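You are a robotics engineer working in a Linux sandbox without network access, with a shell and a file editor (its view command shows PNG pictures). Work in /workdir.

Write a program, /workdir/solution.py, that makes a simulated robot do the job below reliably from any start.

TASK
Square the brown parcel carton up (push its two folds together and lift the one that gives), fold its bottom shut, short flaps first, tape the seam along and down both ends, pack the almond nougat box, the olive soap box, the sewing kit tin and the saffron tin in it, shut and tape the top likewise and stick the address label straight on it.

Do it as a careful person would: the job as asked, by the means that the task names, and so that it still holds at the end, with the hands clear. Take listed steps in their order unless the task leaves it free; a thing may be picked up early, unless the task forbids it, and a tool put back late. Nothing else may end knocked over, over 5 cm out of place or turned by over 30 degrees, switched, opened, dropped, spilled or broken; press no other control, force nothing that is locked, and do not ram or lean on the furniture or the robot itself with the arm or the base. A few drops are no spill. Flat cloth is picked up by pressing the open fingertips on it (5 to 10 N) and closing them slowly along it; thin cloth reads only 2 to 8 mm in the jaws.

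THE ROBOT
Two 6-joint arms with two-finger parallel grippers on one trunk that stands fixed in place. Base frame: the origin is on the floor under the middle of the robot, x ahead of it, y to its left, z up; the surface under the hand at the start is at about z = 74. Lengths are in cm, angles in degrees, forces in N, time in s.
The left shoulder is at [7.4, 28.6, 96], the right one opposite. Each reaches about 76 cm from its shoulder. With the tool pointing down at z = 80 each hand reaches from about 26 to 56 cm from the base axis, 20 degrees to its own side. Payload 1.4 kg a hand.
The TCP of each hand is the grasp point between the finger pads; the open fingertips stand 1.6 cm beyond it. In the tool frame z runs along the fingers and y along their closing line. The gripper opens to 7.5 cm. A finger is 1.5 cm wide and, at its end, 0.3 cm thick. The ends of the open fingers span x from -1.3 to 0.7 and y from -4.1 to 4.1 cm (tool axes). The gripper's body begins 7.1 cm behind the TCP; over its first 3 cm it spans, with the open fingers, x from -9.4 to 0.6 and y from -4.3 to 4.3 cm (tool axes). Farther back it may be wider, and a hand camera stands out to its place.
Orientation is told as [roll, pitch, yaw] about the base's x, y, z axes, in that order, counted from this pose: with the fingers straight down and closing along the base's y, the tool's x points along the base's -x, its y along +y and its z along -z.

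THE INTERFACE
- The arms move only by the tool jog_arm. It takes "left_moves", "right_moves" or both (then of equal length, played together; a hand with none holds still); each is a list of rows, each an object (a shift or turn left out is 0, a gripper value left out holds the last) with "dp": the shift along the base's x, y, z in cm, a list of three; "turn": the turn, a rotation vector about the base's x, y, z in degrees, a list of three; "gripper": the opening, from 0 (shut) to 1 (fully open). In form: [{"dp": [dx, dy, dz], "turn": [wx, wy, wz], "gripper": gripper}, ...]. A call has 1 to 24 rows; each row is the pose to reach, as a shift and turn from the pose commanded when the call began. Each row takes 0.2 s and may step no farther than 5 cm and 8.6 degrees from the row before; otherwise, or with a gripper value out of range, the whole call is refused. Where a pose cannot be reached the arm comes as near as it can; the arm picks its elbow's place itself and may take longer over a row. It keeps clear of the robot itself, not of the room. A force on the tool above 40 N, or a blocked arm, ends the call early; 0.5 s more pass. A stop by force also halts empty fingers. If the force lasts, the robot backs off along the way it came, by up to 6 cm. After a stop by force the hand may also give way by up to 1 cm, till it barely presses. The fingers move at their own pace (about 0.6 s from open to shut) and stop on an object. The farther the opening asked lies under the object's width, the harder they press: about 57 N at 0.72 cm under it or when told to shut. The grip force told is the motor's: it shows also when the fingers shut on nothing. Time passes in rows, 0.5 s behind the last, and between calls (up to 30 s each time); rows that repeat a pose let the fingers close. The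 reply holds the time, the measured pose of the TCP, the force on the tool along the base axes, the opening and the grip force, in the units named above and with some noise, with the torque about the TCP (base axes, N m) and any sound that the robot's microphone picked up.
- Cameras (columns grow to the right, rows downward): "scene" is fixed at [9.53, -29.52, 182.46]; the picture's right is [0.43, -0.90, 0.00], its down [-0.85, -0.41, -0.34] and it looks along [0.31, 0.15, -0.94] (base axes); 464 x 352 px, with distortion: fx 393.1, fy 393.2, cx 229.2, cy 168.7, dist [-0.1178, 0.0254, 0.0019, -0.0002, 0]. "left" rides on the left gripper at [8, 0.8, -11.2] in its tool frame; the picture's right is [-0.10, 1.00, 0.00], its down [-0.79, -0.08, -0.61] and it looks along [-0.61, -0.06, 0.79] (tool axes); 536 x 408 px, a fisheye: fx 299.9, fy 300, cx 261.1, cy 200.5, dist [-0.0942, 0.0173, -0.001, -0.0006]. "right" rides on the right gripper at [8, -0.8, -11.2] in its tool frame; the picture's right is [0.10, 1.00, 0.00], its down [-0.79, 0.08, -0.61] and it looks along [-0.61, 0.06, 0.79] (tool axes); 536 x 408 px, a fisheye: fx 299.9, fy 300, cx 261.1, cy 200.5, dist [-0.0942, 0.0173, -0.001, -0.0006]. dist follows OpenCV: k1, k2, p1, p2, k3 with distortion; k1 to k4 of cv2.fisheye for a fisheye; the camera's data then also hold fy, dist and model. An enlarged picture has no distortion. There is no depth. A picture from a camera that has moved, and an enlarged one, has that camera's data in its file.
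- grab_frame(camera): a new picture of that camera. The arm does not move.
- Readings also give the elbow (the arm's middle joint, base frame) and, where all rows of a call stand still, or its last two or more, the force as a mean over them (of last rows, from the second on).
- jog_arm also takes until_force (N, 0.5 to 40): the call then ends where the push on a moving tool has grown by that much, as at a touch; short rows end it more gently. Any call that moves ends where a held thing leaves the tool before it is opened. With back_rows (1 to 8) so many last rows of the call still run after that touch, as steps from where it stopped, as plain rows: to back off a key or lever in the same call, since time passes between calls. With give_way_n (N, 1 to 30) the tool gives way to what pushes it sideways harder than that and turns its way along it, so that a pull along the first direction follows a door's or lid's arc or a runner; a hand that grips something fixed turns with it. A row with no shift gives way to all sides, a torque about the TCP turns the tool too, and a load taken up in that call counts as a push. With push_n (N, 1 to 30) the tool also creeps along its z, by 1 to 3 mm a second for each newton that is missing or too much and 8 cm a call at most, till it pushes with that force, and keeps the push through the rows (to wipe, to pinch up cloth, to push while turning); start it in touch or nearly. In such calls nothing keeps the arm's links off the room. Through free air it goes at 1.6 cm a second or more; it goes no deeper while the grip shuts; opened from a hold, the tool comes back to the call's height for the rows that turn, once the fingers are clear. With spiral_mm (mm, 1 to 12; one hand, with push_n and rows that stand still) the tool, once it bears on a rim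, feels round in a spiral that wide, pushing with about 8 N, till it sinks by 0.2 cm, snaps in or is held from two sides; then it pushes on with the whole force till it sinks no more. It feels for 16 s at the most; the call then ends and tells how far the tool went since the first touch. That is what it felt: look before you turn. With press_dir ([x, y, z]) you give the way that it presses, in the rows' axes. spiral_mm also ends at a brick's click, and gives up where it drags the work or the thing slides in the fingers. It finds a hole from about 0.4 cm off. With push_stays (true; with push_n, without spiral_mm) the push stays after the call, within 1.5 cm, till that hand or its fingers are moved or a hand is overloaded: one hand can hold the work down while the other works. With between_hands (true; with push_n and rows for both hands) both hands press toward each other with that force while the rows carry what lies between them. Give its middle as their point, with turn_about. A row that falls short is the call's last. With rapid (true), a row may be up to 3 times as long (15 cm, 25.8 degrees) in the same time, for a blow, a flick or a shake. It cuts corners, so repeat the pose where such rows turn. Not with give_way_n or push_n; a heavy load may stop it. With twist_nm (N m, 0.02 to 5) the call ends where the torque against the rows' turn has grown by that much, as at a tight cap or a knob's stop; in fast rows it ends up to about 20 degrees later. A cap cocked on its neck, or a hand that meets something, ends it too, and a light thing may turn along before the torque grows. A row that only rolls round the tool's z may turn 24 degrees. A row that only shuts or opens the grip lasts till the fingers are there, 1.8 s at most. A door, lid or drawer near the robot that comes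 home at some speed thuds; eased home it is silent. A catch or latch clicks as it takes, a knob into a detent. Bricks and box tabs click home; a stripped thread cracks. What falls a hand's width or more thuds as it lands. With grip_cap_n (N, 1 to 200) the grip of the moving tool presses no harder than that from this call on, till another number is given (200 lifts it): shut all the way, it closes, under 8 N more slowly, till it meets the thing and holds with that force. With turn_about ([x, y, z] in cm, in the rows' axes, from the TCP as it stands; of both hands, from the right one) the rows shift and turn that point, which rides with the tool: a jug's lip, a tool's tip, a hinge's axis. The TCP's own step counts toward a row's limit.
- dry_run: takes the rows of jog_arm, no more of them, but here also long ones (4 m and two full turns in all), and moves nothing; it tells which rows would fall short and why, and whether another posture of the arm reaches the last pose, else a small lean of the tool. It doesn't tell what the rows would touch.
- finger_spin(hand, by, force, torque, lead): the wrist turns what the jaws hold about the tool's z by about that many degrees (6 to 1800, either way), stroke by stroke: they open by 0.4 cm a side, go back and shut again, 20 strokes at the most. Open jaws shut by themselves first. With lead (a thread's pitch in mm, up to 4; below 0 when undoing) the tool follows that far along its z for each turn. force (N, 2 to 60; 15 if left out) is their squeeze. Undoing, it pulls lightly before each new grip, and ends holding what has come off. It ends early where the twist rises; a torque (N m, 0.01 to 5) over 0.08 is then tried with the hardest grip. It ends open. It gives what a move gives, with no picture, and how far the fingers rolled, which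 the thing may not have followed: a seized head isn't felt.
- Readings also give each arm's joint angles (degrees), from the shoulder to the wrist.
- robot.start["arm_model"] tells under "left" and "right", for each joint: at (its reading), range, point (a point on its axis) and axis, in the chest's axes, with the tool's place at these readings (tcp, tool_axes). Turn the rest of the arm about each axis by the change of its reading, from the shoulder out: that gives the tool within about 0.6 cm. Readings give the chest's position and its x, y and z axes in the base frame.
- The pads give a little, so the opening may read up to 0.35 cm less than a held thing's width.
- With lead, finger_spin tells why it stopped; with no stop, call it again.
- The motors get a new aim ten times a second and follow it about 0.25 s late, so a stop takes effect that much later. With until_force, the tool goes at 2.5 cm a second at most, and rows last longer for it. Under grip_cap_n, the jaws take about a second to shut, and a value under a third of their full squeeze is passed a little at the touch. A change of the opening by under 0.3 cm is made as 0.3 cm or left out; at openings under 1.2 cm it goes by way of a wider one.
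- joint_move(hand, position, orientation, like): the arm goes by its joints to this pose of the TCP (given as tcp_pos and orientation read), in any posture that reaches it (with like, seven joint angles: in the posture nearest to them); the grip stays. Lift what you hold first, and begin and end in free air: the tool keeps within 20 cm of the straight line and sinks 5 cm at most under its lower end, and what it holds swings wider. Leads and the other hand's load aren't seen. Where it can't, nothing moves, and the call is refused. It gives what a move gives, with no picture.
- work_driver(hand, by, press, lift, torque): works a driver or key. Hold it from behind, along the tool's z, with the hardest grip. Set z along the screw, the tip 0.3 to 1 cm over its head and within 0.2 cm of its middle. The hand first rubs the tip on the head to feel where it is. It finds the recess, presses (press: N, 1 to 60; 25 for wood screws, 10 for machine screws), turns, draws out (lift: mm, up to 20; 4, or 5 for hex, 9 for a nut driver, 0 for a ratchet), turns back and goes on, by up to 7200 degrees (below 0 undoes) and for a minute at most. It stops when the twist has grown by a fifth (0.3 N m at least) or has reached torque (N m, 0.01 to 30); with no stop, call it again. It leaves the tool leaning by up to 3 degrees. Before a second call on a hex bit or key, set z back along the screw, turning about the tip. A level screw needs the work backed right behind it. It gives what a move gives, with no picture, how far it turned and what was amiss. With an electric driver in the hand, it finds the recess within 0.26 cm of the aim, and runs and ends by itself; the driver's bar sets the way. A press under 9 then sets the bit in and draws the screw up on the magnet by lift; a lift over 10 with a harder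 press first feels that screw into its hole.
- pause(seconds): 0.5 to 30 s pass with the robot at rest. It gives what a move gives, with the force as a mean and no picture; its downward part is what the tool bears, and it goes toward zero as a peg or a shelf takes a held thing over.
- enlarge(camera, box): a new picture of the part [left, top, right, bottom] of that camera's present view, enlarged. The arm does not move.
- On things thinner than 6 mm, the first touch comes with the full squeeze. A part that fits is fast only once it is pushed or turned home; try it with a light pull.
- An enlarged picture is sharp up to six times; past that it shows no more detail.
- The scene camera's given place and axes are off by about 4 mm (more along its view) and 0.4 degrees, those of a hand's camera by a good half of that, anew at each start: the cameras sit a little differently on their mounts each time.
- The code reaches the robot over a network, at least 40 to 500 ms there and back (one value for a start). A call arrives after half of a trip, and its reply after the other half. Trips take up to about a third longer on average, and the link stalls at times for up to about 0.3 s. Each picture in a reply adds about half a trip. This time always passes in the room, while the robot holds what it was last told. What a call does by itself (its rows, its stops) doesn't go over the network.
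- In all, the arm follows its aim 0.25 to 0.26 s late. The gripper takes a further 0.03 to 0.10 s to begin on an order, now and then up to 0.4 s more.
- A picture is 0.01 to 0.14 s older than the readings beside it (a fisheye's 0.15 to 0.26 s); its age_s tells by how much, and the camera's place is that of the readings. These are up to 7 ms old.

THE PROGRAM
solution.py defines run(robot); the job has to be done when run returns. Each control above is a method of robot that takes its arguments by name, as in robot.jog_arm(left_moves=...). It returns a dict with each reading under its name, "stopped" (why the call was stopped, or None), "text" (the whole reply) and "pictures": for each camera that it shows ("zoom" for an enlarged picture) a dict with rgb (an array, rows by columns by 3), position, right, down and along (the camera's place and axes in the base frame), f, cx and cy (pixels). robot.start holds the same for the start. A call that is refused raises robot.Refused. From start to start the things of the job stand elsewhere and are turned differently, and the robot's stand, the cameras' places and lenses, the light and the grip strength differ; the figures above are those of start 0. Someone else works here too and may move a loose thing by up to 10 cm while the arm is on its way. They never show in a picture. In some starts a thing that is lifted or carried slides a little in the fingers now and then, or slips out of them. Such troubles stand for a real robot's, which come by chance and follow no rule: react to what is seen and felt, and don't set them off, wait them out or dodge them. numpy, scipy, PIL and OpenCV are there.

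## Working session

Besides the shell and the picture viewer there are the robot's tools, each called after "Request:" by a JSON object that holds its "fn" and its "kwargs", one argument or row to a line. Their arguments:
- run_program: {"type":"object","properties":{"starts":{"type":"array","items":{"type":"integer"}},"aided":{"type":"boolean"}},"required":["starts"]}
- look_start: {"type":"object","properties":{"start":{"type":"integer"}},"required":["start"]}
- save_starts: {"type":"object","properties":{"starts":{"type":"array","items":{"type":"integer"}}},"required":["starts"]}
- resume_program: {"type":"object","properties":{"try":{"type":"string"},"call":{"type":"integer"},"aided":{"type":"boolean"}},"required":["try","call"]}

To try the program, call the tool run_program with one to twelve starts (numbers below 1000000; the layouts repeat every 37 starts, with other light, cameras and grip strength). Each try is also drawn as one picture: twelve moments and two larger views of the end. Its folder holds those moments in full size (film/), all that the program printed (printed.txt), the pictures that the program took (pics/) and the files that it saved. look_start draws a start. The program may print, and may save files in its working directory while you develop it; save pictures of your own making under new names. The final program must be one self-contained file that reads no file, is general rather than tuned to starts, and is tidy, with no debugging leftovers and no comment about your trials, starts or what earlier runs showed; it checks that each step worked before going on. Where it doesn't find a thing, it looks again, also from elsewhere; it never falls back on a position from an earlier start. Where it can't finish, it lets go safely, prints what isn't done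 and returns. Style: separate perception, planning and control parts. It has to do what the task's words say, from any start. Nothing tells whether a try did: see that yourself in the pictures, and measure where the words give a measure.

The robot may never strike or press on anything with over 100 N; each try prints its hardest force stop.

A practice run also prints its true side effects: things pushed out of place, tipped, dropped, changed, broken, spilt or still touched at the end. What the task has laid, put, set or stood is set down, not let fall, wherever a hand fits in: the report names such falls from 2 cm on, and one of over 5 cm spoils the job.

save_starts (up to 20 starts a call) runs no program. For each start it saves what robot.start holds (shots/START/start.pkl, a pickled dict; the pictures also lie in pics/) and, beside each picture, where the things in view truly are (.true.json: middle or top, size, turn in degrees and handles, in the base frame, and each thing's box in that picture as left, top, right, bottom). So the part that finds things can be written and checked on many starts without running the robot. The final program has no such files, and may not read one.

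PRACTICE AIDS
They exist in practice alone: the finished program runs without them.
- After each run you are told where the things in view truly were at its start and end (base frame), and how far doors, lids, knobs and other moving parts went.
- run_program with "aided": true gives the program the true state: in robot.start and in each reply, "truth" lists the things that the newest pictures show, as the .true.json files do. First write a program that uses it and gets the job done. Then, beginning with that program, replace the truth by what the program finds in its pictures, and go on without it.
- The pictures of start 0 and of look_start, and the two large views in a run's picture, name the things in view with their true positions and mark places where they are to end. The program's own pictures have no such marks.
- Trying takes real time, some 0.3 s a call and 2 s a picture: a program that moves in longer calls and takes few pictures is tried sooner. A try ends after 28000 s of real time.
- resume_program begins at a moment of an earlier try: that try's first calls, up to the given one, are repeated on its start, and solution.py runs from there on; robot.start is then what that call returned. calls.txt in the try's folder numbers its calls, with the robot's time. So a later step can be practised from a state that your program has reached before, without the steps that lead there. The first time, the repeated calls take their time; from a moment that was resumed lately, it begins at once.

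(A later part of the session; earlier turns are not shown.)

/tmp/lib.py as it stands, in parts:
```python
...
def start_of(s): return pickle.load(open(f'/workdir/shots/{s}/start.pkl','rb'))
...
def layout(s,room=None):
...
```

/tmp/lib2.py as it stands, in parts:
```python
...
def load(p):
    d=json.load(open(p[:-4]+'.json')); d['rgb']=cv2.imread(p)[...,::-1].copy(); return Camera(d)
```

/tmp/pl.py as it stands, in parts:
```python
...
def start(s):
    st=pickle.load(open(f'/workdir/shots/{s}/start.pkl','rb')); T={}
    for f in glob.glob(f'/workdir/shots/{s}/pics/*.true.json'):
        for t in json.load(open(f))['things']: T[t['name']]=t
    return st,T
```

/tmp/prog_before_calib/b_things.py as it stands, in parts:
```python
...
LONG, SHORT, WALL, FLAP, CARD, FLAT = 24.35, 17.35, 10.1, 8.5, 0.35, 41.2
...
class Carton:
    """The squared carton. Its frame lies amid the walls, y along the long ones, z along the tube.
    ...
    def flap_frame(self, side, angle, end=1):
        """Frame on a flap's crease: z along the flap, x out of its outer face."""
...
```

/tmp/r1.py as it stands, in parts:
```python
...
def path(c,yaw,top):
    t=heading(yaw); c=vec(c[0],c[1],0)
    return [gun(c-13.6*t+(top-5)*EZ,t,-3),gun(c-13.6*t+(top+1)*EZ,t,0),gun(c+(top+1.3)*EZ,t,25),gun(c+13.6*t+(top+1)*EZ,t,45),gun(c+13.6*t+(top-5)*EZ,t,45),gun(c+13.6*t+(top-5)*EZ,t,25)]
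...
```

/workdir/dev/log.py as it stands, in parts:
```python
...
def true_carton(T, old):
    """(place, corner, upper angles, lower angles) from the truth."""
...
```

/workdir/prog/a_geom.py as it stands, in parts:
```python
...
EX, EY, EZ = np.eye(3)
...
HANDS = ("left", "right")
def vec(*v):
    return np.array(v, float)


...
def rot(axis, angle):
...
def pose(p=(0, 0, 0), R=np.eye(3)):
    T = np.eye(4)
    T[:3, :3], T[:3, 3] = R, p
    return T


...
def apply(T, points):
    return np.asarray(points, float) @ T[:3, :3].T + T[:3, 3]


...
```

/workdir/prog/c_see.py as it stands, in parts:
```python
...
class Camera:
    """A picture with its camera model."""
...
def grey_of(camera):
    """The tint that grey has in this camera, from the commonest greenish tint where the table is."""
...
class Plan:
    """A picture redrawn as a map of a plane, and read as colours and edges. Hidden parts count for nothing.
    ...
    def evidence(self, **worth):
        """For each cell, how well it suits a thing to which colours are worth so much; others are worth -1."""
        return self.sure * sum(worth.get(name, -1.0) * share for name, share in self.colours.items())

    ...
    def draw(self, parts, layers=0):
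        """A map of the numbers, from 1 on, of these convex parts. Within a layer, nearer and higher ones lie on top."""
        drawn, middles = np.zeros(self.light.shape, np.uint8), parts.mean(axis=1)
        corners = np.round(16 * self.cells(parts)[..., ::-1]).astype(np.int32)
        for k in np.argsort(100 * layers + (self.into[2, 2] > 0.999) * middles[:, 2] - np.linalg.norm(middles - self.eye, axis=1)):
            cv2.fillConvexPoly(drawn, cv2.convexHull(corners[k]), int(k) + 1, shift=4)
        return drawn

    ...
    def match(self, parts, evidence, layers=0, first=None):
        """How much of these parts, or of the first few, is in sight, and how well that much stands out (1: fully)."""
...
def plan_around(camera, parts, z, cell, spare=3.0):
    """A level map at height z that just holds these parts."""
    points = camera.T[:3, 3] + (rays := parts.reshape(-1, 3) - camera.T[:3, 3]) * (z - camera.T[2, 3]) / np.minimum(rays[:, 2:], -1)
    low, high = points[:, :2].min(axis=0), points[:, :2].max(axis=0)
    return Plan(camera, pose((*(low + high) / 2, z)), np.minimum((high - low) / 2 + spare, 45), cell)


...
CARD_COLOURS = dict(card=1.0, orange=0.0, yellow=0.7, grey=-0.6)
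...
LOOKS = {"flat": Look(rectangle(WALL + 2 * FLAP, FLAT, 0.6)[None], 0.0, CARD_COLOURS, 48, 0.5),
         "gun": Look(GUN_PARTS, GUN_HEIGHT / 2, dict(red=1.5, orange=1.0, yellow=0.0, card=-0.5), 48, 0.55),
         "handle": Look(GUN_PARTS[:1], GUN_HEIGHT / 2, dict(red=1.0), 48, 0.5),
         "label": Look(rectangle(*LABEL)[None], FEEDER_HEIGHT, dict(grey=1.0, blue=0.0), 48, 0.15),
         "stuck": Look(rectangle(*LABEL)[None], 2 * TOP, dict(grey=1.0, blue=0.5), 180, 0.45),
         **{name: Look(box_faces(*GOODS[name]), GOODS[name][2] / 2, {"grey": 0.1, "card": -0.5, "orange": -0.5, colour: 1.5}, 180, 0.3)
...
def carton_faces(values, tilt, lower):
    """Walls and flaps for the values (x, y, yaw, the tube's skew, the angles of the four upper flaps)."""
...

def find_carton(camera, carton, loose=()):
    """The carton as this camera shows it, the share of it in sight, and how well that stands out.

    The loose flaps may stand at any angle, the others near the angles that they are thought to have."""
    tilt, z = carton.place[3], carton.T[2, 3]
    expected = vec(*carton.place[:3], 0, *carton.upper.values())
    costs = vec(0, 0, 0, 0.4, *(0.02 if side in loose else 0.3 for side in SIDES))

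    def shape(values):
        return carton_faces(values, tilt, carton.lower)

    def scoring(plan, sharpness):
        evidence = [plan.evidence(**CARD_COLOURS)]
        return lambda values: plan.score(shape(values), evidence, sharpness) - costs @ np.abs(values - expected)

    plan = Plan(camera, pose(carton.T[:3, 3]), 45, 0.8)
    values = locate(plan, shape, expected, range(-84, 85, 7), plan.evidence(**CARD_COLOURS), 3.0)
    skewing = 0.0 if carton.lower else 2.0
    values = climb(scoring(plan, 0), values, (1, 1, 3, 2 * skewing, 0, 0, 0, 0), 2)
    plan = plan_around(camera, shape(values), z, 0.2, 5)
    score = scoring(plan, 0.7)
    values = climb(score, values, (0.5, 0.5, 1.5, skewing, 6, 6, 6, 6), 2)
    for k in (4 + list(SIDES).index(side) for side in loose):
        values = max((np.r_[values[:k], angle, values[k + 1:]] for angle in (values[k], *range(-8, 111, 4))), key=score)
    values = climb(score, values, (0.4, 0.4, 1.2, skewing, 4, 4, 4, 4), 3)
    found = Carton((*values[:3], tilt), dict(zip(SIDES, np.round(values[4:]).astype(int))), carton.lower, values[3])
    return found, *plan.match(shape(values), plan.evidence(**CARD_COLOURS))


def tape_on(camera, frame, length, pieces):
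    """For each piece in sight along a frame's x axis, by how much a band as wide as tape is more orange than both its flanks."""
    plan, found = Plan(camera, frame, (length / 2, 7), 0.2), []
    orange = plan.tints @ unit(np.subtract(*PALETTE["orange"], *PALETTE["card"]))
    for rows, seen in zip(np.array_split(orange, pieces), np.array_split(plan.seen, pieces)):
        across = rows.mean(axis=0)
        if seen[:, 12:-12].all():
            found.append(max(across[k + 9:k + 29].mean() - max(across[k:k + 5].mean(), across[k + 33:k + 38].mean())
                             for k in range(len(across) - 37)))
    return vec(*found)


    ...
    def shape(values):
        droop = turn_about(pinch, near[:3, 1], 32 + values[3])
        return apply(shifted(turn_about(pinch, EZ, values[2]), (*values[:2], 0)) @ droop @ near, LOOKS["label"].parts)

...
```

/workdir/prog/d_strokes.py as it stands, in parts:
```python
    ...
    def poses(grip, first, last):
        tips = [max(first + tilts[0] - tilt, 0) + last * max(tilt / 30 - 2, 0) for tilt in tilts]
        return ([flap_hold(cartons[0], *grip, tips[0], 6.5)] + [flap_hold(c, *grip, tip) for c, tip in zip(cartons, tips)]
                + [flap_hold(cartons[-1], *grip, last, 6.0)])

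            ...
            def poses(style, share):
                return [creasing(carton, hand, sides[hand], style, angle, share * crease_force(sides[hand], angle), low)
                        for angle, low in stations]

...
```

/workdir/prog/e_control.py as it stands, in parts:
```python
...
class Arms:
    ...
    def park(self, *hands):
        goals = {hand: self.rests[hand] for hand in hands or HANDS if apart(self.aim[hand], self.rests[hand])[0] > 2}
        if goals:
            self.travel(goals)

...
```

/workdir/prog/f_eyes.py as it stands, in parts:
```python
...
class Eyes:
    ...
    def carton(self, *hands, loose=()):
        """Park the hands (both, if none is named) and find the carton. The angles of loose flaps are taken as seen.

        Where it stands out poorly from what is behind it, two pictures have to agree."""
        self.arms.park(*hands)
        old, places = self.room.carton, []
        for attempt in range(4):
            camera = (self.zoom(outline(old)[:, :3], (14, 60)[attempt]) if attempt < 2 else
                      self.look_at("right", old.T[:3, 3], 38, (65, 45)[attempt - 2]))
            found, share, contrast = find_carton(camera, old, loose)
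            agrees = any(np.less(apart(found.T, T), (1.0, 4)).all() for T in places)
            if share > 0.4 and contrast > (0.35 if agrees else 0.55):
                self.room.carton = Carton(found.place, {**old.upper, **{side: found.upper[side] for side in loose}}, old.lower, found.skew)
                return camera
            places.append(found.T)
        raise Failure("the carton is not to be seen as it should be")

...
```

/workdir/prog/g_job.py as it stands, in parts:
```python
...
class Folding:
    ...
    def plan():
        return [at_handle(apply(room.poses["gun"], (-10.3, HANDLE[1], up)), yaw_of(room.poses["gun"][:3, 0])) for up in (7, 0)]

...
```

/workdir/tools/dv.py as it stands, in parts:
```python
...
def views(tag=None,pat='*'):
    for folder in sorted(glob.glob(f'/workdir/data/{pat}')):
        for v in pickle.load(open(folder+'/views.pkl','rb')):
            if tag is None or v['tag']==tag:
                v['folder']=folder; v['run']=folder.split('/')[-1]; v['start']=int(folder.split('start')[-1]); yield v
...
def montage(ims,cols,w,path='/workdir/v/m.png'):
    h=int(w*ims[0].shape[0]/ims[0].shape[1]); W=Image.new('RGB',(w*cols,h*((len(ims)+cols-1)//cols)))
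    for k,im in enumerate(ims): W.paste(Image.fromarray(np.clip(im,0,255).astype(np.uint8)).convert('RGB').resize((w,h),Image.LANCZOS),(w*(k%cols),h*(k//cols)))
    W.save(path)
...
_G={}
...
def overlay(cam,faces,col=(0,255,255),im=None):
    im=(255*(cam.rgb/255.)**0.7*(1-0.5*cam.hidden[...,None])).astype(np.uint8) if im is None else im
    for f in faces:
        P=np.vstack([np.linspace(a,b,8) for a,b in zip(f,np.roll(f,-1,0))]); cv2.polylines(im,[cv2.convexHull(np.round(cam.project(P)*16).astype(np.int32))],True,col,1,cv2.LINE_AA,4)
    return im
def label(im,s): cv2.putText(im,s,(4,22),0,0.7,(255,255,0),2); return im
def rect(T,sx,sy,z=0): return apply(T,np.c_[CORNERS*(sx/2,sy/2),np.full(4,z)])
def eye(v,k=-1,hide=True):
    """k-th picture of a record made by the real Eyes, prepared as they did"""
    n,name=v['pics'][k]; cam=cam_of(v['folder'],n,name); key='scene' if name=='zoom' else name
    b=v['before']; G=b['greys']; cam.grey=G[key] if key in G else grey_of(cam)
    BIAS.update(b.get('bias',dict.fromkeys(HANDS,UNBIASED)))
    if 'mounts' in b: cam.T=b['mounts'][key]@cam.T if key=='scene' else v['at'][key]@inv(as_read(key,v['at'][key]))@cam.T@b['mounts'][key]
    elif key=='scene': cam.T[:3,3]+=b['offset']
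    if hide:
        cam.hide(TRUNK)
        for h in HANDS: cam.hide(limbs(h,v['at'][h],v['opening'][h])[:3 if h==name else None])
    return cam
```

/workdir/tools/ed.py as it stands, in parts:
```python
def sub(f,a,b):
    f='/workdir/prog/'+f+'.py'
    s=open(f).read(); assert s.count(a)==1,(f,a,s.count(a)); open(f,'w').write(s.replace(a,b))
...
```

```bash
cd /workdir && export OMP_NUM_THREADS=1 OPENBLAS_NUM_THREADS=1; cat tools/lib.py | cut -c1-200; sed -n 1,71p prog/c_see.py; sed -n 171,222p prog/c_see.py; sed -n 238,311p prog/c_see.py
```

```text
import pickle,json,glob,sys,os
for f in ('a_geom','b_things','c_see','d_plan','d_strokes','e_control','f_eyes','g_job'):
    if os.path.exists(f'/workdir/prog/{f}.py'): exec(compile(open(f'/workdir/prog/{f}.py').read(),f'/workdir/prog/{f}.py','exec'))
np.set_printoptions(suppress=True, linewidth=200, precision=2)
def truth1(s,pat='*'):
    T={}
    for f in sorted(glob.glob(f'/workdir/shots/{s}/pics/{pat}.true.json')):
        d=json.load(open(f)); d=d if isinstance(d,list) else d.get('things',d)
        T.update({t['name'].replace('brown parcel carton ',''):t for t in d})
    return T
def truth(s):
    T={}
    if s%37==3: T['red tape gun']=dict(centre=[55.,32.5,76.9],yaw=0.)
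    for k in range(s%37,200,37): T.update(truth1(k))
    T.update(truth1(s))
    return T
def start_of(s): return pickle.load(open(f'/workdir/shots/{s}/start.pkl','rb'))
def scene_of(s): return Camera(start_of(s)['pictures']['scene'])
BOUNDS={22:(17,47,57,14),10:(21,58,64.7,17),15:(19,48,60,14),35:(30,63,75,27)}
def bounds(s): return BOUNDS.get(s%37) or pickle.load(open(f'/workdir/prog/bounds/b{s%37}.pkl','rb'))
def layout(s,room=None):
    T=truth(s); room=room or Room(); room.near_edge,left,foot,end=bounds(s)
    g=T['red tape gun']; l=T['address label']; c=T['inside']; yaw=c['yaw']+90
    room.put('flat',level(*(np.r_[c['top'][:2],74]+4.5*heading(yaw)-8.5*heading(yaw+90)),yaw))
    room.put('gun',level(*g['centre'],g['yaw'])); room.put('label',level(*l['centre'],l['yaw']+90))
    room.things.update(wall=[span((-40,left+.5,60),(120,90,170))],leaflet=leaflet_blocks(foot,end))
    room.things['rest']=[block(level(*t['centre'],t['yaw']),t['size']) for k,t in T.items() if 'size' in t and 'centre' in t and t['centre'][1]<-20 and k not in GOODS and 'leaflet' not in k and t['cen
    for k in GOODS: room.put(k,level(*T[k]['centre'],T[k]['yaw']))
    return room
def why(body,q,room,without=(),balls=None):
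    lim=np.minimum(q-JOINT_LOW,JOINT_HIGH-q); B=body.at_joints(q); T=arm_frames(body.hand,q)[-1]; out=[]
    items=[(k,b) for k,bs in room.things.items() if k not in without for b in bs]+([(f'c{i}',b) for i,b in enumerate(room.carton.blocks(without))] if room.carton is not None and 'carton' not in withou
    g,k,b=min(((Obstacles([b]).gap(B),k,b) for k,b in items),key=lambda e:e[0]); o=Obstacles([b]); i=np.argmin([o.gap(B[i:i+1]) for i in range(len(B))])
    return f'{g:.1f} {k}{np.round(apply(inv(T),B[i,:3])).astype(int).tolist()}'.replace(', ',',')


# ======================================================================================
# Perception
# ======================================================================================

class Camera:
    """A picture with its camera model."""

    def __init__(self, data):
        self.rgb = np.asarray(data["rgb"], np.uint8)
        self.T = pose(data["position"], Rotation.from_matrix(
            np.column_stack([data["right"], data["down"], data["along"]])).as_matrix())
        self.f = vec(data["f"], data.get("fy", data["f"]))
        self.c = vec(data["cx"], data["cy"])
        self.dist = np.array(data.get("dist", [0.0] * 5), float)
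        self.fisheye = data.get("model") == "fisheye"
        self.hidden, self.grey = np.zeros(self.rgb.shape[:2], np.uint8), np.zeros(2)

    def project(self, points):
        p = apply(inv(self.T), points)
        k = self.dist
        if self.fisheye:
            r = np.maximum(np.hypot(p[..., 0], p[..., 1]), 1e-9)
            t = np.minimum(np.arctan2(r, p[..., 2]), 1.6)
            t2 = t * t
            xy = p[..., :2] * (t * (1 + t2 * (k[0] + t2 * (k[1] + t2 * (k[2] + t2 * k[3])))) / r)[..., None]
        else:
            z = np.maximum(p[..., 2], 1e-3)
            x, y = p[..., 0] / z, p[..., 1] / z
            r2 = np.minimum(x * x + y * y, 1.5)
            s = 1 + r2 * (k[0] + r2 * (k[1] + r2 * k[4]))
            xy = np.stack([x * s + 2 * k[2] * x * y + k[3] * (r2 + 2 * x * x),
                           y * s + k[2] * (r2 + 2 * y * y) + 2 * k[3] * x * y], -1)
        return xy * self.f + self.c

    def rays(self, pixels):
        pixels = np.asarray(pixels, float)
        xy = (pixels - self.c) / self.f
        k = self.dist
        if self.fisheye:
            r = np.maximum(np.linalg.norm(xy, axis=-1), 1e-9)
            t = r.copy()
            for _ in range(12):
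                t2 = t * t
                t = np.minimum(r / (1 + t2 * (k[0] + t2 * (k[1] + t2 * (k[2] + t2 * k[3])))), 1.6)
            d = np.concatenate([xy * (np.sin(t) / r)[..., None], np.cos(t)[..., None]], -1)
        else:
            K = np.eye(3)
            xy = cv2.undistortPoints(xy.reshape(-1, 1, 2), K, k).reshape(xy.shape)
            d = np.concatenate([xy, np.ones_like(xy[..., :1])], -1)
            d /= np.linalg.norm(d, axis=-1, keepdims=True)
        return d @ self.T[:3, :3].T

    def on_plane(self, pixels, z):
        d = self.rays(pixels)
        return self.T[:3, 3] + d * ((z - self.T[2, 3]) / np.minimum(d[..., 2], -1e-3))[..., None]

    def hide(self, limbs):
        """Mark the part of the picture that these limbs, each a set of balls, cover."""
        for balls in limbs:
            points = (balls[:, None, :3] + (balls[:, 3, None, None] + 0.4) * AROUND).reshape(-1, 3)
            local = apply(inv(self.T), points)
            ahead = points[local[:, 2] > 0.2 * np.linalg.norm(local, axis=1)]
            if len(ahead) > 2:
                cv2.fillConvexPoly(self.hidden, cv2.convexHull(np.round(self.project(ahead)).astype(np.int32)), 1)


AROUND = np.array([unit(way) for way in itertools.product((-1, 0, 1), repeat=3) if any(way)])


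def climb(score, values, steps, rounds):
    """The values near these that score best. The steps, tried singly and in pairs, are halved in each round."""
    values, best = vec(*values), score(vec(*values))
    single = [move for move in np.diag(vec(*steps)) if move.any()]
    pairs = [a + sign * b for a, b in itertools.combinations(single[:4], 2) for sign in (1, -1)]
    for scale in 0.5 ** np.arange(rounds):
        for sweep in range(8):
            before = best
            for move, sign in itertools.product(single + pairs, (scale, -scale)):
                while (trial := score(values + sign * move)) > best:
                    values, best = values + sign * move, trial
            if best == before:
                break
    return values


def home_in(score, spreads, rounds=16, count=90):
    """The values that score best, found by drawing ever closer swarms of them, at first this widely around zero."""
    dice, middle, root = np.random.default_rng(0), np.zeros(len(spreads)), np.diag(spreads)
    for _ in range(rounds):
        swarm = middle + dice.standard_normal((count, len(middle))) @ root.T
        best = swarm[np.argsort([-score(values) for values in swarm])[:count // 6]]
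        root = np.linalg.cholesky(0.35 * root @ root.T + 0.65 * (best - middle).T @ (best - middle) / len(best))
        middle = best.mean(axis=0)
    return middle


def locate(plan, shape, values, turns, evidence, cost):
    """The values (x, y, yaw, ...) anywhere on a level map at which a shape stands out best."""
    found = []
    for turn in turns:
        turned = values + np.eye(len(values))[2] * turn
        shift, score = plan.best_shift(shape(turned), evidence, cost)
        turned[:2] += shift
        found.append((score - cost * abs(turn) / 8, turned))
    return max(found, key=lambda each: each[0])[1]


def plan_around(camera, parts, z, cell, spare=3.0):
    """A level map at height z that just holds these parts."""
    points = camera.T[:3, 3] + (rays := parts.reshape(-1, 3) - camera.T[:3, 3]) * (z - camera.T[2, 3]) / np.minimum(rays[:, 2:], -1)
    low, high = points[:, :2].min(axis=0), points[:, :2].max(axis=0)
    return Plan(camera, pose((*(low + high) / 2, z)), np.minimum((high - low) / 2 + spare, 45), cell)


# --------------------------------------------------------------------------------------
# Things on the table
# --------------------------------------------------------------------------------------

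CORNERS = np.array([(-1.0, -1), (-1, 1), (1, 1), (1, -1)])




GUN_PARTS = np.array([prism(HANDLE + rectangle(12.8, HANDLE_WIDTH), -1.5, 1.5), prism(disc(ROLL, 5.4), -2.4, 2.4)])
CARD_COLOURS = dict(card=1.0, orange=0.0, yellow=0.7, grey=-0.6)

# A thing's parts, the height of its middle, what the colours are worth to it, its farthest turn and its least contrast
Look = collections.namedtuple("Look", "parts height colours turn contrast")
LOOKS = {"flat": Look(rectangle(WALL + 2 * FLAP, FLAT, 0.6)[None], 0.0, CARD_COLOURS, 48, 0.5),
         "gun": Look(GUN_PARTS, GUN_HEIGHT / 2, dict(red=1.5, orange=1.0, yellow=0.0, card=-0.5), 48, 0.55),
         "handle": Look(GUN_PARTS[:1], GUN_HEIGHT / 2, dict(red=1.0), 48, 0.5),
         "label": Look(rectangle(*LABEL)[None], FEEDER_HEIGHT, dict(grey=1.0, blue=0.0), 48, 0.15),
         "stuck": Look(rectangle(*LABEL)[None], 2 * TOP, dict(grey=1.0, blue=0.5), 180, 0.45),
         **{name: Look(box_faces(*GOODS[name]), GOODS[name][2] / 2, {"grey": 0.1, "card": -0.5, "orange": -0.5, colour: 1.5}, 180, 0.3)
            for name, colour in ((NOUGAT, "yellow"), (SOAP, "green"), (SEWING, "blue"), (SAFFRON, "red"))}}


def thing_evidence(plan, name):
    """The label is white on a dark feeder, and the goods are printed in bright colours."""
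    evidence = plan.evidence(**LOOKS[name].colours)
    if name not in (*GOODS, "label"):
        return evidence
    bare = plan.seen & (plan.colours["table"] > 0.7)
    bright = np.log((plan.light + 1) / (np.percentile(plan.light[bare], 35) if bare.sum() > 30 else 80))
    if name == "label":
        return plan.seen * np.minimum(evidence + 1 - plan.sure, np.clip(4 * bright, -1, 1)).astype(np.float32)
    return (evidence * np.where(evidence > 0, np.clip(2.5 * bright + 1.6, 0, 1), 1)).astype(np.float32)


def seek_thing(camera, name, near, reach, cost=0.0):
    """The likeliest pose of a thing within this reach (along x, along y) of a pose."""
    parts, height, _, turned, _ = LOOKS[name]
    plan = Plan(camera, pose((*near[:2, 3], TABLE + max(height, 0.6))), vec(*reach) + np.abs(parts).max(), 0.6 if name == "flat" else 0.3)
    yaw = yaw_of(near[:3, 0])
    turns = [turn for turn in range(-90, 91, 6) if abs(wrap(yaw + turn)) <= turned]
    x, y, yaw = locate(plan, lambda v: apply(level(*v[:2], TABLE + height, v[2]), parts), vec(*near[:2, 3], yaw), turns,
                       thing_evidence(plan, name), cost)
    return level(x, y, TABLE + height, yaw)


def fit_thing(camera, name, near, focus=None):
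    """The exact pose of a thing that lies near this one, the share of it in sight, and how well that stands out.

    With a focus, a point of the thing, only the part around that point counts."""
    parts, pivot = apply(near, LOOKS[name].parts), near[:3, 3] if focus is None else apply(near, focus)
    top, cell = parts[..., 2].max(), 0.16 if name in ("flat", "gun") else 0.08
    plan = plan_around(camera, parts, top, cell) if focus is None else Plan(camera, pose((*pivot[:2], top)), 6, 0.08)
    evidence = thing_evidence(plan, name)

    def motion(values):
        return shifted(turn_about(pivot, EZ, values[2]), (*values[:2], 0))

    moved = motion(climb(lambda values: plan.score(apply(motion(values), parts), [evidence], 0.25), (0, 0, 0), (0.6, 0.6, 3), 4))
    return moved @ near, *plan.match(apply(moved, parts), evidence)


def lightness(camera, name, T):
    """How light a good's top is against the table around it."""
    width, length, height = GOODS[name]
    plan = Plan(camera, T @ pose((0, 0, height / 2)), (width / 2 + 3, length / 2 + 3), 0.2)
    top = plan.seen & (plan.draw(apply(T, [rectangle(width - 1, length - 1, height / 2)])) > 0)
    bare = plan.seen & (plan.colours["table"] > 0.7)
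    return np.median(plan.light[top]) / (np.median(plan.light[bare]) + 1) if top.any() and bare.any() else 1.0


def spot_thing(camera, name, near, reach, cost=0.0, doubt=0.0):
    """The pose of a thing, if the camera shows it well within this reach of a pose. It is turned no farther than need be.

    Away from that pose it has to stand out better, by doubt."""
    T, share, contrast = fit_thing(camera, name, seek_thing(camera, name, near, reach, cost))
    T = T @ level(0, 0, 0, 180 * (name in GOODS and T[:3, 0] @ near[:3, 0] < 0))
    least = LOOKS[name].contrast + doubt * np.greater(apart(near, T), (2, 10)).any()
    return None if share < 0.45 or contrast < least or (name == SEWING and lightness(camera, name, T) < 0.72) else T
```

```bash
cd /workdir && export OMP_NUM_THREADS=1 OPENBLAS_NUM_THREADS=1; cat > /tmp/a.py <<'E'
exec(open('/workdir/tools/dv.py').read())
S=sorted(int(p.split('/')[-1]) for p in glob.glob('/workdir/shots/*') if p.split('/')[-1].isdigit() and os.path.exists(p+'/start.pkl'))
out=[]
for s in S:
    st=start_of(s); cam=Camera(st['pictures']['scene']); cam.grey=grey_of(cam)
    C=Carton((42,2,-48,90)); plan=Plan(cam,pose(C.T[:3,3]),45,0.8)
    inside=(plan.draw(carton_faces(vec(42,2,-48,0,0,0,0,0),90,0))>0).astype(np.uint8)
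    ring=cv2.dilate(inside,np.ones((3,3)),iterations=8)-inside
    L=layout(s); flat=cv2.dilate((plan.draw(apply(L.poses['flat'],LOOKS['flat'].parts))>0).astype(np.uint8),np.ones((3,3)),iterations=3)
    m=(ring>0)&(flat==0)&plan.seen
    ev=plan.evidence(**CARD_COLOURS)
    out.append((float((ev[m]>0.2).mean()),s,cam))
out.sort(key=lambda o:-o[0]); print([(s,round(f,2)) for f,s,_ in out[:30]],len(out))
montage([label(o[2].rgb.copy(),str(o[1])) for o in out[:12]],4,300)
E
python3 /tmp/a.py
```

```text
[(41, 0.35), (107, 0.33), (59, 0.18), (96, 0.18), (51, 0.17), (24, 0.16), (61, 0.16), (56, 0.16), (18, 0.15), (9, 0.15), (20, 0.15), (94, 0.15), (34, 0.13), (93, 0.13), (69, 0.13), (13, 0.12), (53, 0.11), (38, 0.11), (14, 0.11), (27, 0.11), (88, 0.11), (15, 0.11), (21, 0.1), (44, 0.1), (28, 0.1), (58, 0.1), (65, 0.09), (92, 0.09), (25, 0.09), (50, 0.09)] 84
```

View /workdir/v/m.png

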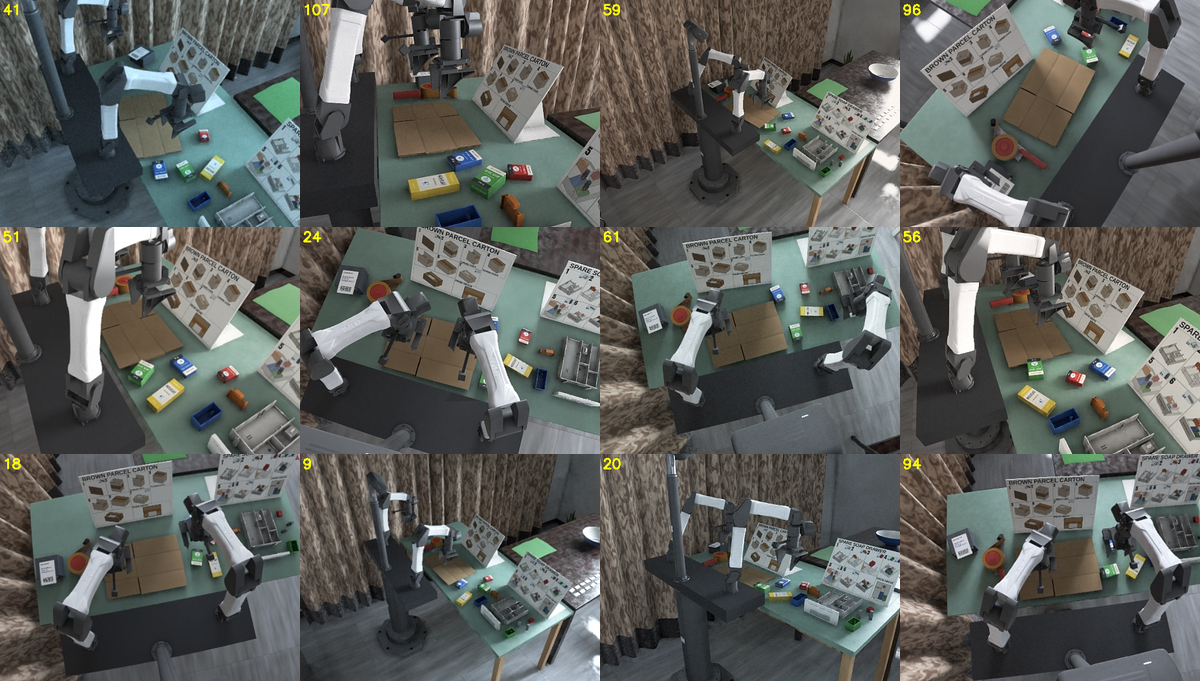

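```bash
cd /workdir && export OMP_NUM_THREADS=1 OPENBLAS_NUM_THREADS=1; cat > /tmp/a.py <<'E'
exec(open('/workdir/tools/dv.py').read())
for s in (41,107,59,9,20,56,33,47,93,96):
    st=start_of(s); cam=Camera(st['pictures']['scene']); cam.grey=grey_of(cam); L=layout(s)
    y=L.things['wall'][0][0][1,3]-L.things['wall'][0][1][1]
    plan=Plan(cam,pose((45,y+4,100),rot(EX,90)),(25,14),0.8)
    m=plan.seen&(plan.light>30)&(plan.tints[...,0]>0.05)
    flat=Plan(cam,L.poses['flat'],(12,18),0.8); f=flat.colours['card']>0.6
    q=lambda a: np.round(np.percentile(a,[10,50,90],axis=0).T,2).tolist() if len(a) else None
    print(s,'curtain',q(plan.tints[m]),'card',q(flat.tints[f]))
for v in list(views('carton','138_start59'))[:3]+list(views('carton','138_start47'))[:8:2]+list(views('carton','138_start54'))[:8:2]:
    if v['pics'][-1][1]!='zoom': continue
    cam=eye(v); new=Carton(*v['room']['carton']); F=carton_faces(vec(*new.place[:3],0,*new.upper.values()),new.place[3],new.lower)
    plan=plan_around(cam,F,80,0.4); ins=cv2.erode((plan.draw(F)>0).astype(np.uint8),np.ones((5,5)))>0; m=ins&plan.seen
    print(v['run'],v['n'],q(plan.tints[m]),'dark',q(plan.tints[m&(plan.light<np.percentile(plan.light[m],25))]))
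E
python3 /tmp/a.py
```

```text
41 curtain [[0.11, 0.15, 0.2], [-0.21, -0.17, -0.13]] card [[0.16, 0.18, 0.19], [-0.3, -0.27, -0.26]]
107 curtain [[0.08, 0.14, 0.2], [-0.18, -0.14, -0.08]] card [[0.18, 0.19, 0.21], [-0.3, -0.28, -0.26]]
59 curtain [[0.11, 0.15, 0.19], [-0.2, -0.17, -0.11]] card [[0.16, 0.17, 0.18], [-0.31, -0.28, -0.26]]
9 curtain [[0.11, 0.15, 0.21], [-0.2, -0.14, -0.09]] card [[0.17, 0.18, 0.2], [-0.29, -0.26, -0.24]]
20 curtain [[0.1, 0.13, 0.16], [-0.17, -0.15, -0.12]] card [[0.14, 0.16, 0.18], [-0.3, -0.28, -0.23]]
56 curtain [[0.07, 0.12, 0.15], [-0.16, -0.14, -0.09]] card [[0.16, 0.17, 0.18], [-0.3, -0.28, -0.27]]
33 curtain [[0.11, 0.14, 0.18], [-0.22, -0.18, -0.14]] card [[0.15, 0.17, 0.2], [-0.33, -0.3, -0.27]]
47 curtain [[0.12, 0.15, 0.19], [-0.17, -0.15, -0.1]] card [[0.16, 0.17, 0.18], [-0.28, -0.27, -0.26]]
93 curtain [[0.07, 0.14, 0.2], [-0.2, -0.13, -0.06]] card [[0.17, 0.19, 0.2], [-0.3, -0.29, -0.27]]
96 curtain [[0.1, 0.16, 0.21], [-0.22, -0.2, -0.14]] card [[0.15, 0.16, 0.17], [-0.29, -0.28, -0.27]]
138_start59 81 [[0.16, 0.17, 0.18], [-0.3, -0.28, -0.27]] dark [[0.16, 0.18, 0.19], [-0.31, -0.29, -0.27]]
138_start59 108 [[0.14, 0.15, 0.2], [-0.35, -0.29, -0.27]] dark [[0.16, 0.19, 0.23], [-0.39, -0.34, -0.28]]
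138_start47 79 [[0.16, 0.17, 0.18], [-0.28, -0.26, -0.25]] dark [[0.15, 0.17, 0.18], [-0.29, -0.27, -0.25]]
138_start47 102 [[0.14, 0.16, 0.19], [-0.33, -0.26, -0.23]] dark [[0.16, 0.19, 0.25], [-0.39, -0.32, -0.27]]
138_start47 126 [[0.14, 0.17, 0.2], [-0.32, -0.28, -0.23]] dark [[0.16, 0.19, 0.23], [-0.39, -0.31, -0.26]]
138_start47 151 [[0.14, 0.16, 0.21], [-0.32, -0.27, -0.25]] dark [[0.14, 0.2, 0.23], [-0.36, -0.31, -0.24]]
138_start54 73 [[0.14, 0.15, 0.16], [-0.27, -0.27, -0.26]] dark [[0.14, 0.15, 0.16], [-0.27, -0.27, -0.25]]
138_start54 95 [[0.12, 0.14, 0.18], [-0.34, -0.26, -0.24]] dark [[0.13, 0.17, 0.2], [-0.38, -0.33, -0.27]]
138_start54 117 [[0.12, 0.18, 0.19], [-0.32, -0.3, -0.23]] dark [[0.14, 0.18, 0.19], [-0.33, -0.31, -0.27]]
138_start54 138 [[0.11, 0.17, 0.19], [-0.32, -0.29, -0.23]] dark [[0.16, 0.18, 0.2], [-0.33, -0.31, -0.28]]
```

```bash
cd /workdir && export OMP_NUM_THREADS=1 OPENBLAS_NUM_THREADS=1; cat > /tmp/a.py <<'E'
exec(open('/workdir/tools/dv.py').read())
import time
src=open('/workdir/prog/c_see.py').read(); f=src[src.index('def find_carton'):src.index('def tape_on')]
def card_evidence(plan):
    pale=np.clip((plan.tints[...,1]+0.235)/0.06,0,1)
    return (plan.evidence(**CARD_COLOURS)-1.6*pale*plan.sure*plan.colours['card']).astype(np.float32)
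exec(f.replace('def find_carton','def find2').replace('plan.evidence(**CARD_COLOURS)','card_evidence(plan)'))
for pat in sys.argv[1:]:
  R=[]
  for v in views('carton',pat):
    if not v['pics'] or 'mounts' not in v['before']: continue
    old=Carton(*v['before']['room']['carton']); loose=('near','far') if 'long' in v.get('phase','') else ()
    cam=eye(v,-1); r=[]
    for fn in (find_carton,find2):
        c,share,contrast=fn(cam,old,loose); e=c.place-true_carton(v['truth'],Carton(*v['room']['carton']))[0]; r+=[np.hypot(*e[:2]),abs(e[2]),contrast]
    R.append(r)
    if pat.endswith('59'): print('   ',v['n'],v['pics'][-1][1],np.round(r,2))
  R=np.array(R)
  if len(R): print(pat,len(R),'mean',R.mean(0),'worst',np.r_[R[:,:2].max(0),R[:,2].min(),R[:,3:5].max(0),R[:,5].min()])
E
(python3 /tmp/a.py 138_start59 136_start59 138_start47 136_start39 135_start9 133_start33 > /tmp/o1 &  python3 /tmp/a.py 138_start52 138_start54 138_start35 134_start41 > /tmp/o2; wait); cat /tmp/o1 /tmp/o2
```

```text
    81 zoom [0.28 0.97 0.73 0.38 0.22 0.77]
    101 right [0.79 1.39 0.44 0.23 1.09 0.59]
    108 zoom [0.35 3.31 0.67 0.28 2.61 0.71]
    118 zoom [ 3.61 13.23  0.52  0.84 37.23  0.49]
    128 zoom [0.32 8.52 0.65 0.2  8.12 0.75]
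138_start59 5 mean [1.07 5.48 0.61 0.39 9.85 0.66] worst [ 3.61 13.23  0.44  0.84 37.23  0.49]
    78 zoom [0.37 0.79 0.74 0.24 0.79 0.77]
    98 right [0.59 0.68 0.44 0.18 0.53 0.57]
136_start59 2 mean [0.48 0.73 0.59 0.21 0.66 0.67] worst [0.59 0.79 0.44 0.24 0.79 0.57]
138_start47 21 mean [0.18 0.9  0.75 0.18 0.89 0.73] worst [0.66 1.91 0.65 0.37 1.68 0.63]
136_start39 9 mean [0.05 0.   0.86 0.13 0.37 0.86] worst [0.42 0.   0.84 0.49 0.9  0.84]
138_start52 19 mean [0.39 0.72 0.74 0.37 0.69 0.74] worst [0.59 1.5  0.68 0.59 1.38 0.68]
138_start54 21 mean [0.16 0.75 0.73 0.17 0.68 0.72] worst [0.34 1.97 0.59 0.38 1.97 0.6 ]
138_start35 21 mean [0.23 0.56 0.77 0.21 0.51 0.76] worst [0.48 1.16 0.65 0.48 1.16 0.63]Traceback (most recent call last):
  File "/tmp/a.py", line 11, in <module>
    if not v['pics'] or 'mounts' not in v['before']: continue
                                        ~^^^^^^^^^^
KeyError: 'before'
```

```bash
cd /workdir && export OMP_NUM_THREADS=1 OPENBLAS_NUM_THREADS=1; cat tools/ed.py; python3 - <<'E'
exec(open('/workdir/tools/ed.py').read())
sub('c_see','def find_carton(camera, carton, loose=()):','''def card_evidence(plan):
    """The curtain behind the table is brown too, but less yellow than card."""
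    pale = np.clip((plan.tints[..., 1] + 0.235) / 0.06, 0, 1)
    return (plan.evidence(**CARD_COLOURS) - 1.6 * pale * plan.sure * plan.colours["card"]).astype(np.float32)


def find_carton(camera, carton, loose=()):''')
sub('c_see','evidence = [plan.evidence(**CARD_COLOURS)]','evidence = [card_evidence(plan)]')
sub('c_see','range(-84, 85, 7), plan.evidence(**CARD_COLOURS), 3.0)','range(-84, 85, 7), card_evidence(plan), 3.0)')
sub('c_see','*plan.match(shape(values), plan.evidence(**CARD_COLOURS))','*plan.match(shape(values), card_evidence(plan))')
sub('f_eyes','''old.lower, found.skew)
                return camera''','''old.lower, found.skew)
                self.arms.park(*hands)
                return camera''')
E
python3 - <<'E'
s=open('/workdir/tools/dv.py').read()
s=s.replace("""    b=v['before']; G=b['greys'];""","""    tp=f"/workdir/runs/{v['run']}/trace.pkl"
    if os.path.exists(tp):
        if tp not in _G: _G[tp]=pickle.load(open(tp,'rb'))
        e=[e for e in _G[tp] if e['n']<=n]
        if e and n!=v['n']: v=dict(v,at=e[-1]['at'],opening=e[-1]['opening'])
    b=v['before']; G=b['greys'];""")
open('/workdir/tools/dv.py','w').write(s)
E
cat > /tmp/a.py <<'E'
exec(open('/workdir/tools/dv.py').read())
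for v in list(views('carton','138_start59'))[1:2]+list(views('carton','136_start59'))[1:2]:
    old=Carton(*v['before']['room']['carton'])
    for k,(n,name) in enumerate(v['pics']):
        cam=eye(v,k); f,share,contrast=find_carton(cam,old,())
        print('  ',k,name,f.place,round(share,2),round(contrast,2), true_carton(v['truth'],old)[0])
ims=[]
for v in views('taped','138_start47'):
    carton=Carton(*v['room']['carton']); print(v['n'],v['pics'],v['result'])
    walls = {hand: carton.flap_frame(hand, 0) @ pose((CARD / 2, 0, -2.3), rot(EY, 90)) for hand in HANDS}
    for k,(n,name) in enumerate(v['pics']):
        cam=eye(v,k); print('  ',name,tape_on(cam,walls[name],4,2)); ims.append(label(overlay(cam,[rect(walls[name],4,14)]),f'{n} {name}'))
montage(ims,2,560)
E
python3 /tmp/a.py
```

```text
def sub(f,a,b):
    f='/workdir/prog/'+f+'.py'
    s=open(f).read(); assert s.count(a)==1,(f,a,s.count(a)); open(f,'w').write(s.replace(a,b))
def between(f,a,b,new):
    f='/workdir/prog/'+f+'.py'
    s=open(f).read(); assert s.count(a)==1,(f,a,s.count(a)); i=s.index(a); j=s.index(b,i+1) if b else len(s); open(f,'w').write(s[:i]+new+s[j:])
   0 zoom [ 40.75   0.45 -49.25  90.  ] 0.81 0.66 [ 40.76   0.83 -49.94  90.  ]
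   1 zoom [ 40.65   0.6  -49.25  90.  ] 0.81 0.6 [ 40.76   0.83 -49.94  90.  ]
   2 right [ 40.8   0.3 -47.5  90. ] 0.87 0.58 [ 40.76   0.83 -49.94  90.  ]
   3 right [ 40.7    1.05 -48.85  90.  ] 0.86 0.59 [ 40.76   0.83 -49.94  90.  ]
   0 zoom [ 42.2    0.5  -43.25  90.  ] 0.84 0.64 [ 42.06   0.62 -42.77  90.  ]
   1 zoom [ 42.1   0.6 -43.7  90. ] 0.83 0.61 [ 42.06   0.62 -42.77  90.  ]
   2 right [ 41.85   0.8  -42.7   90.  ] 0.88 0.57 [ 42.06   0.62 -42.77  90.  ]
   3 right [ 42.1   0.8 -43.3  90. ] 0.88 0.57 [ 42.06   0.62 -42.77  90.  ]
218 [(217, 'left'), (218, 'right')] True
   left [0.26 0.16]
   right [0.37 0.38]
425 [(425, 'left')] False
   left [0.02 0.  ]
487 [(487, 'left')] False
   left [ 0.01 -0.  ]
549 [(549, 'left')] False
   left [0.01 0.  ]
```

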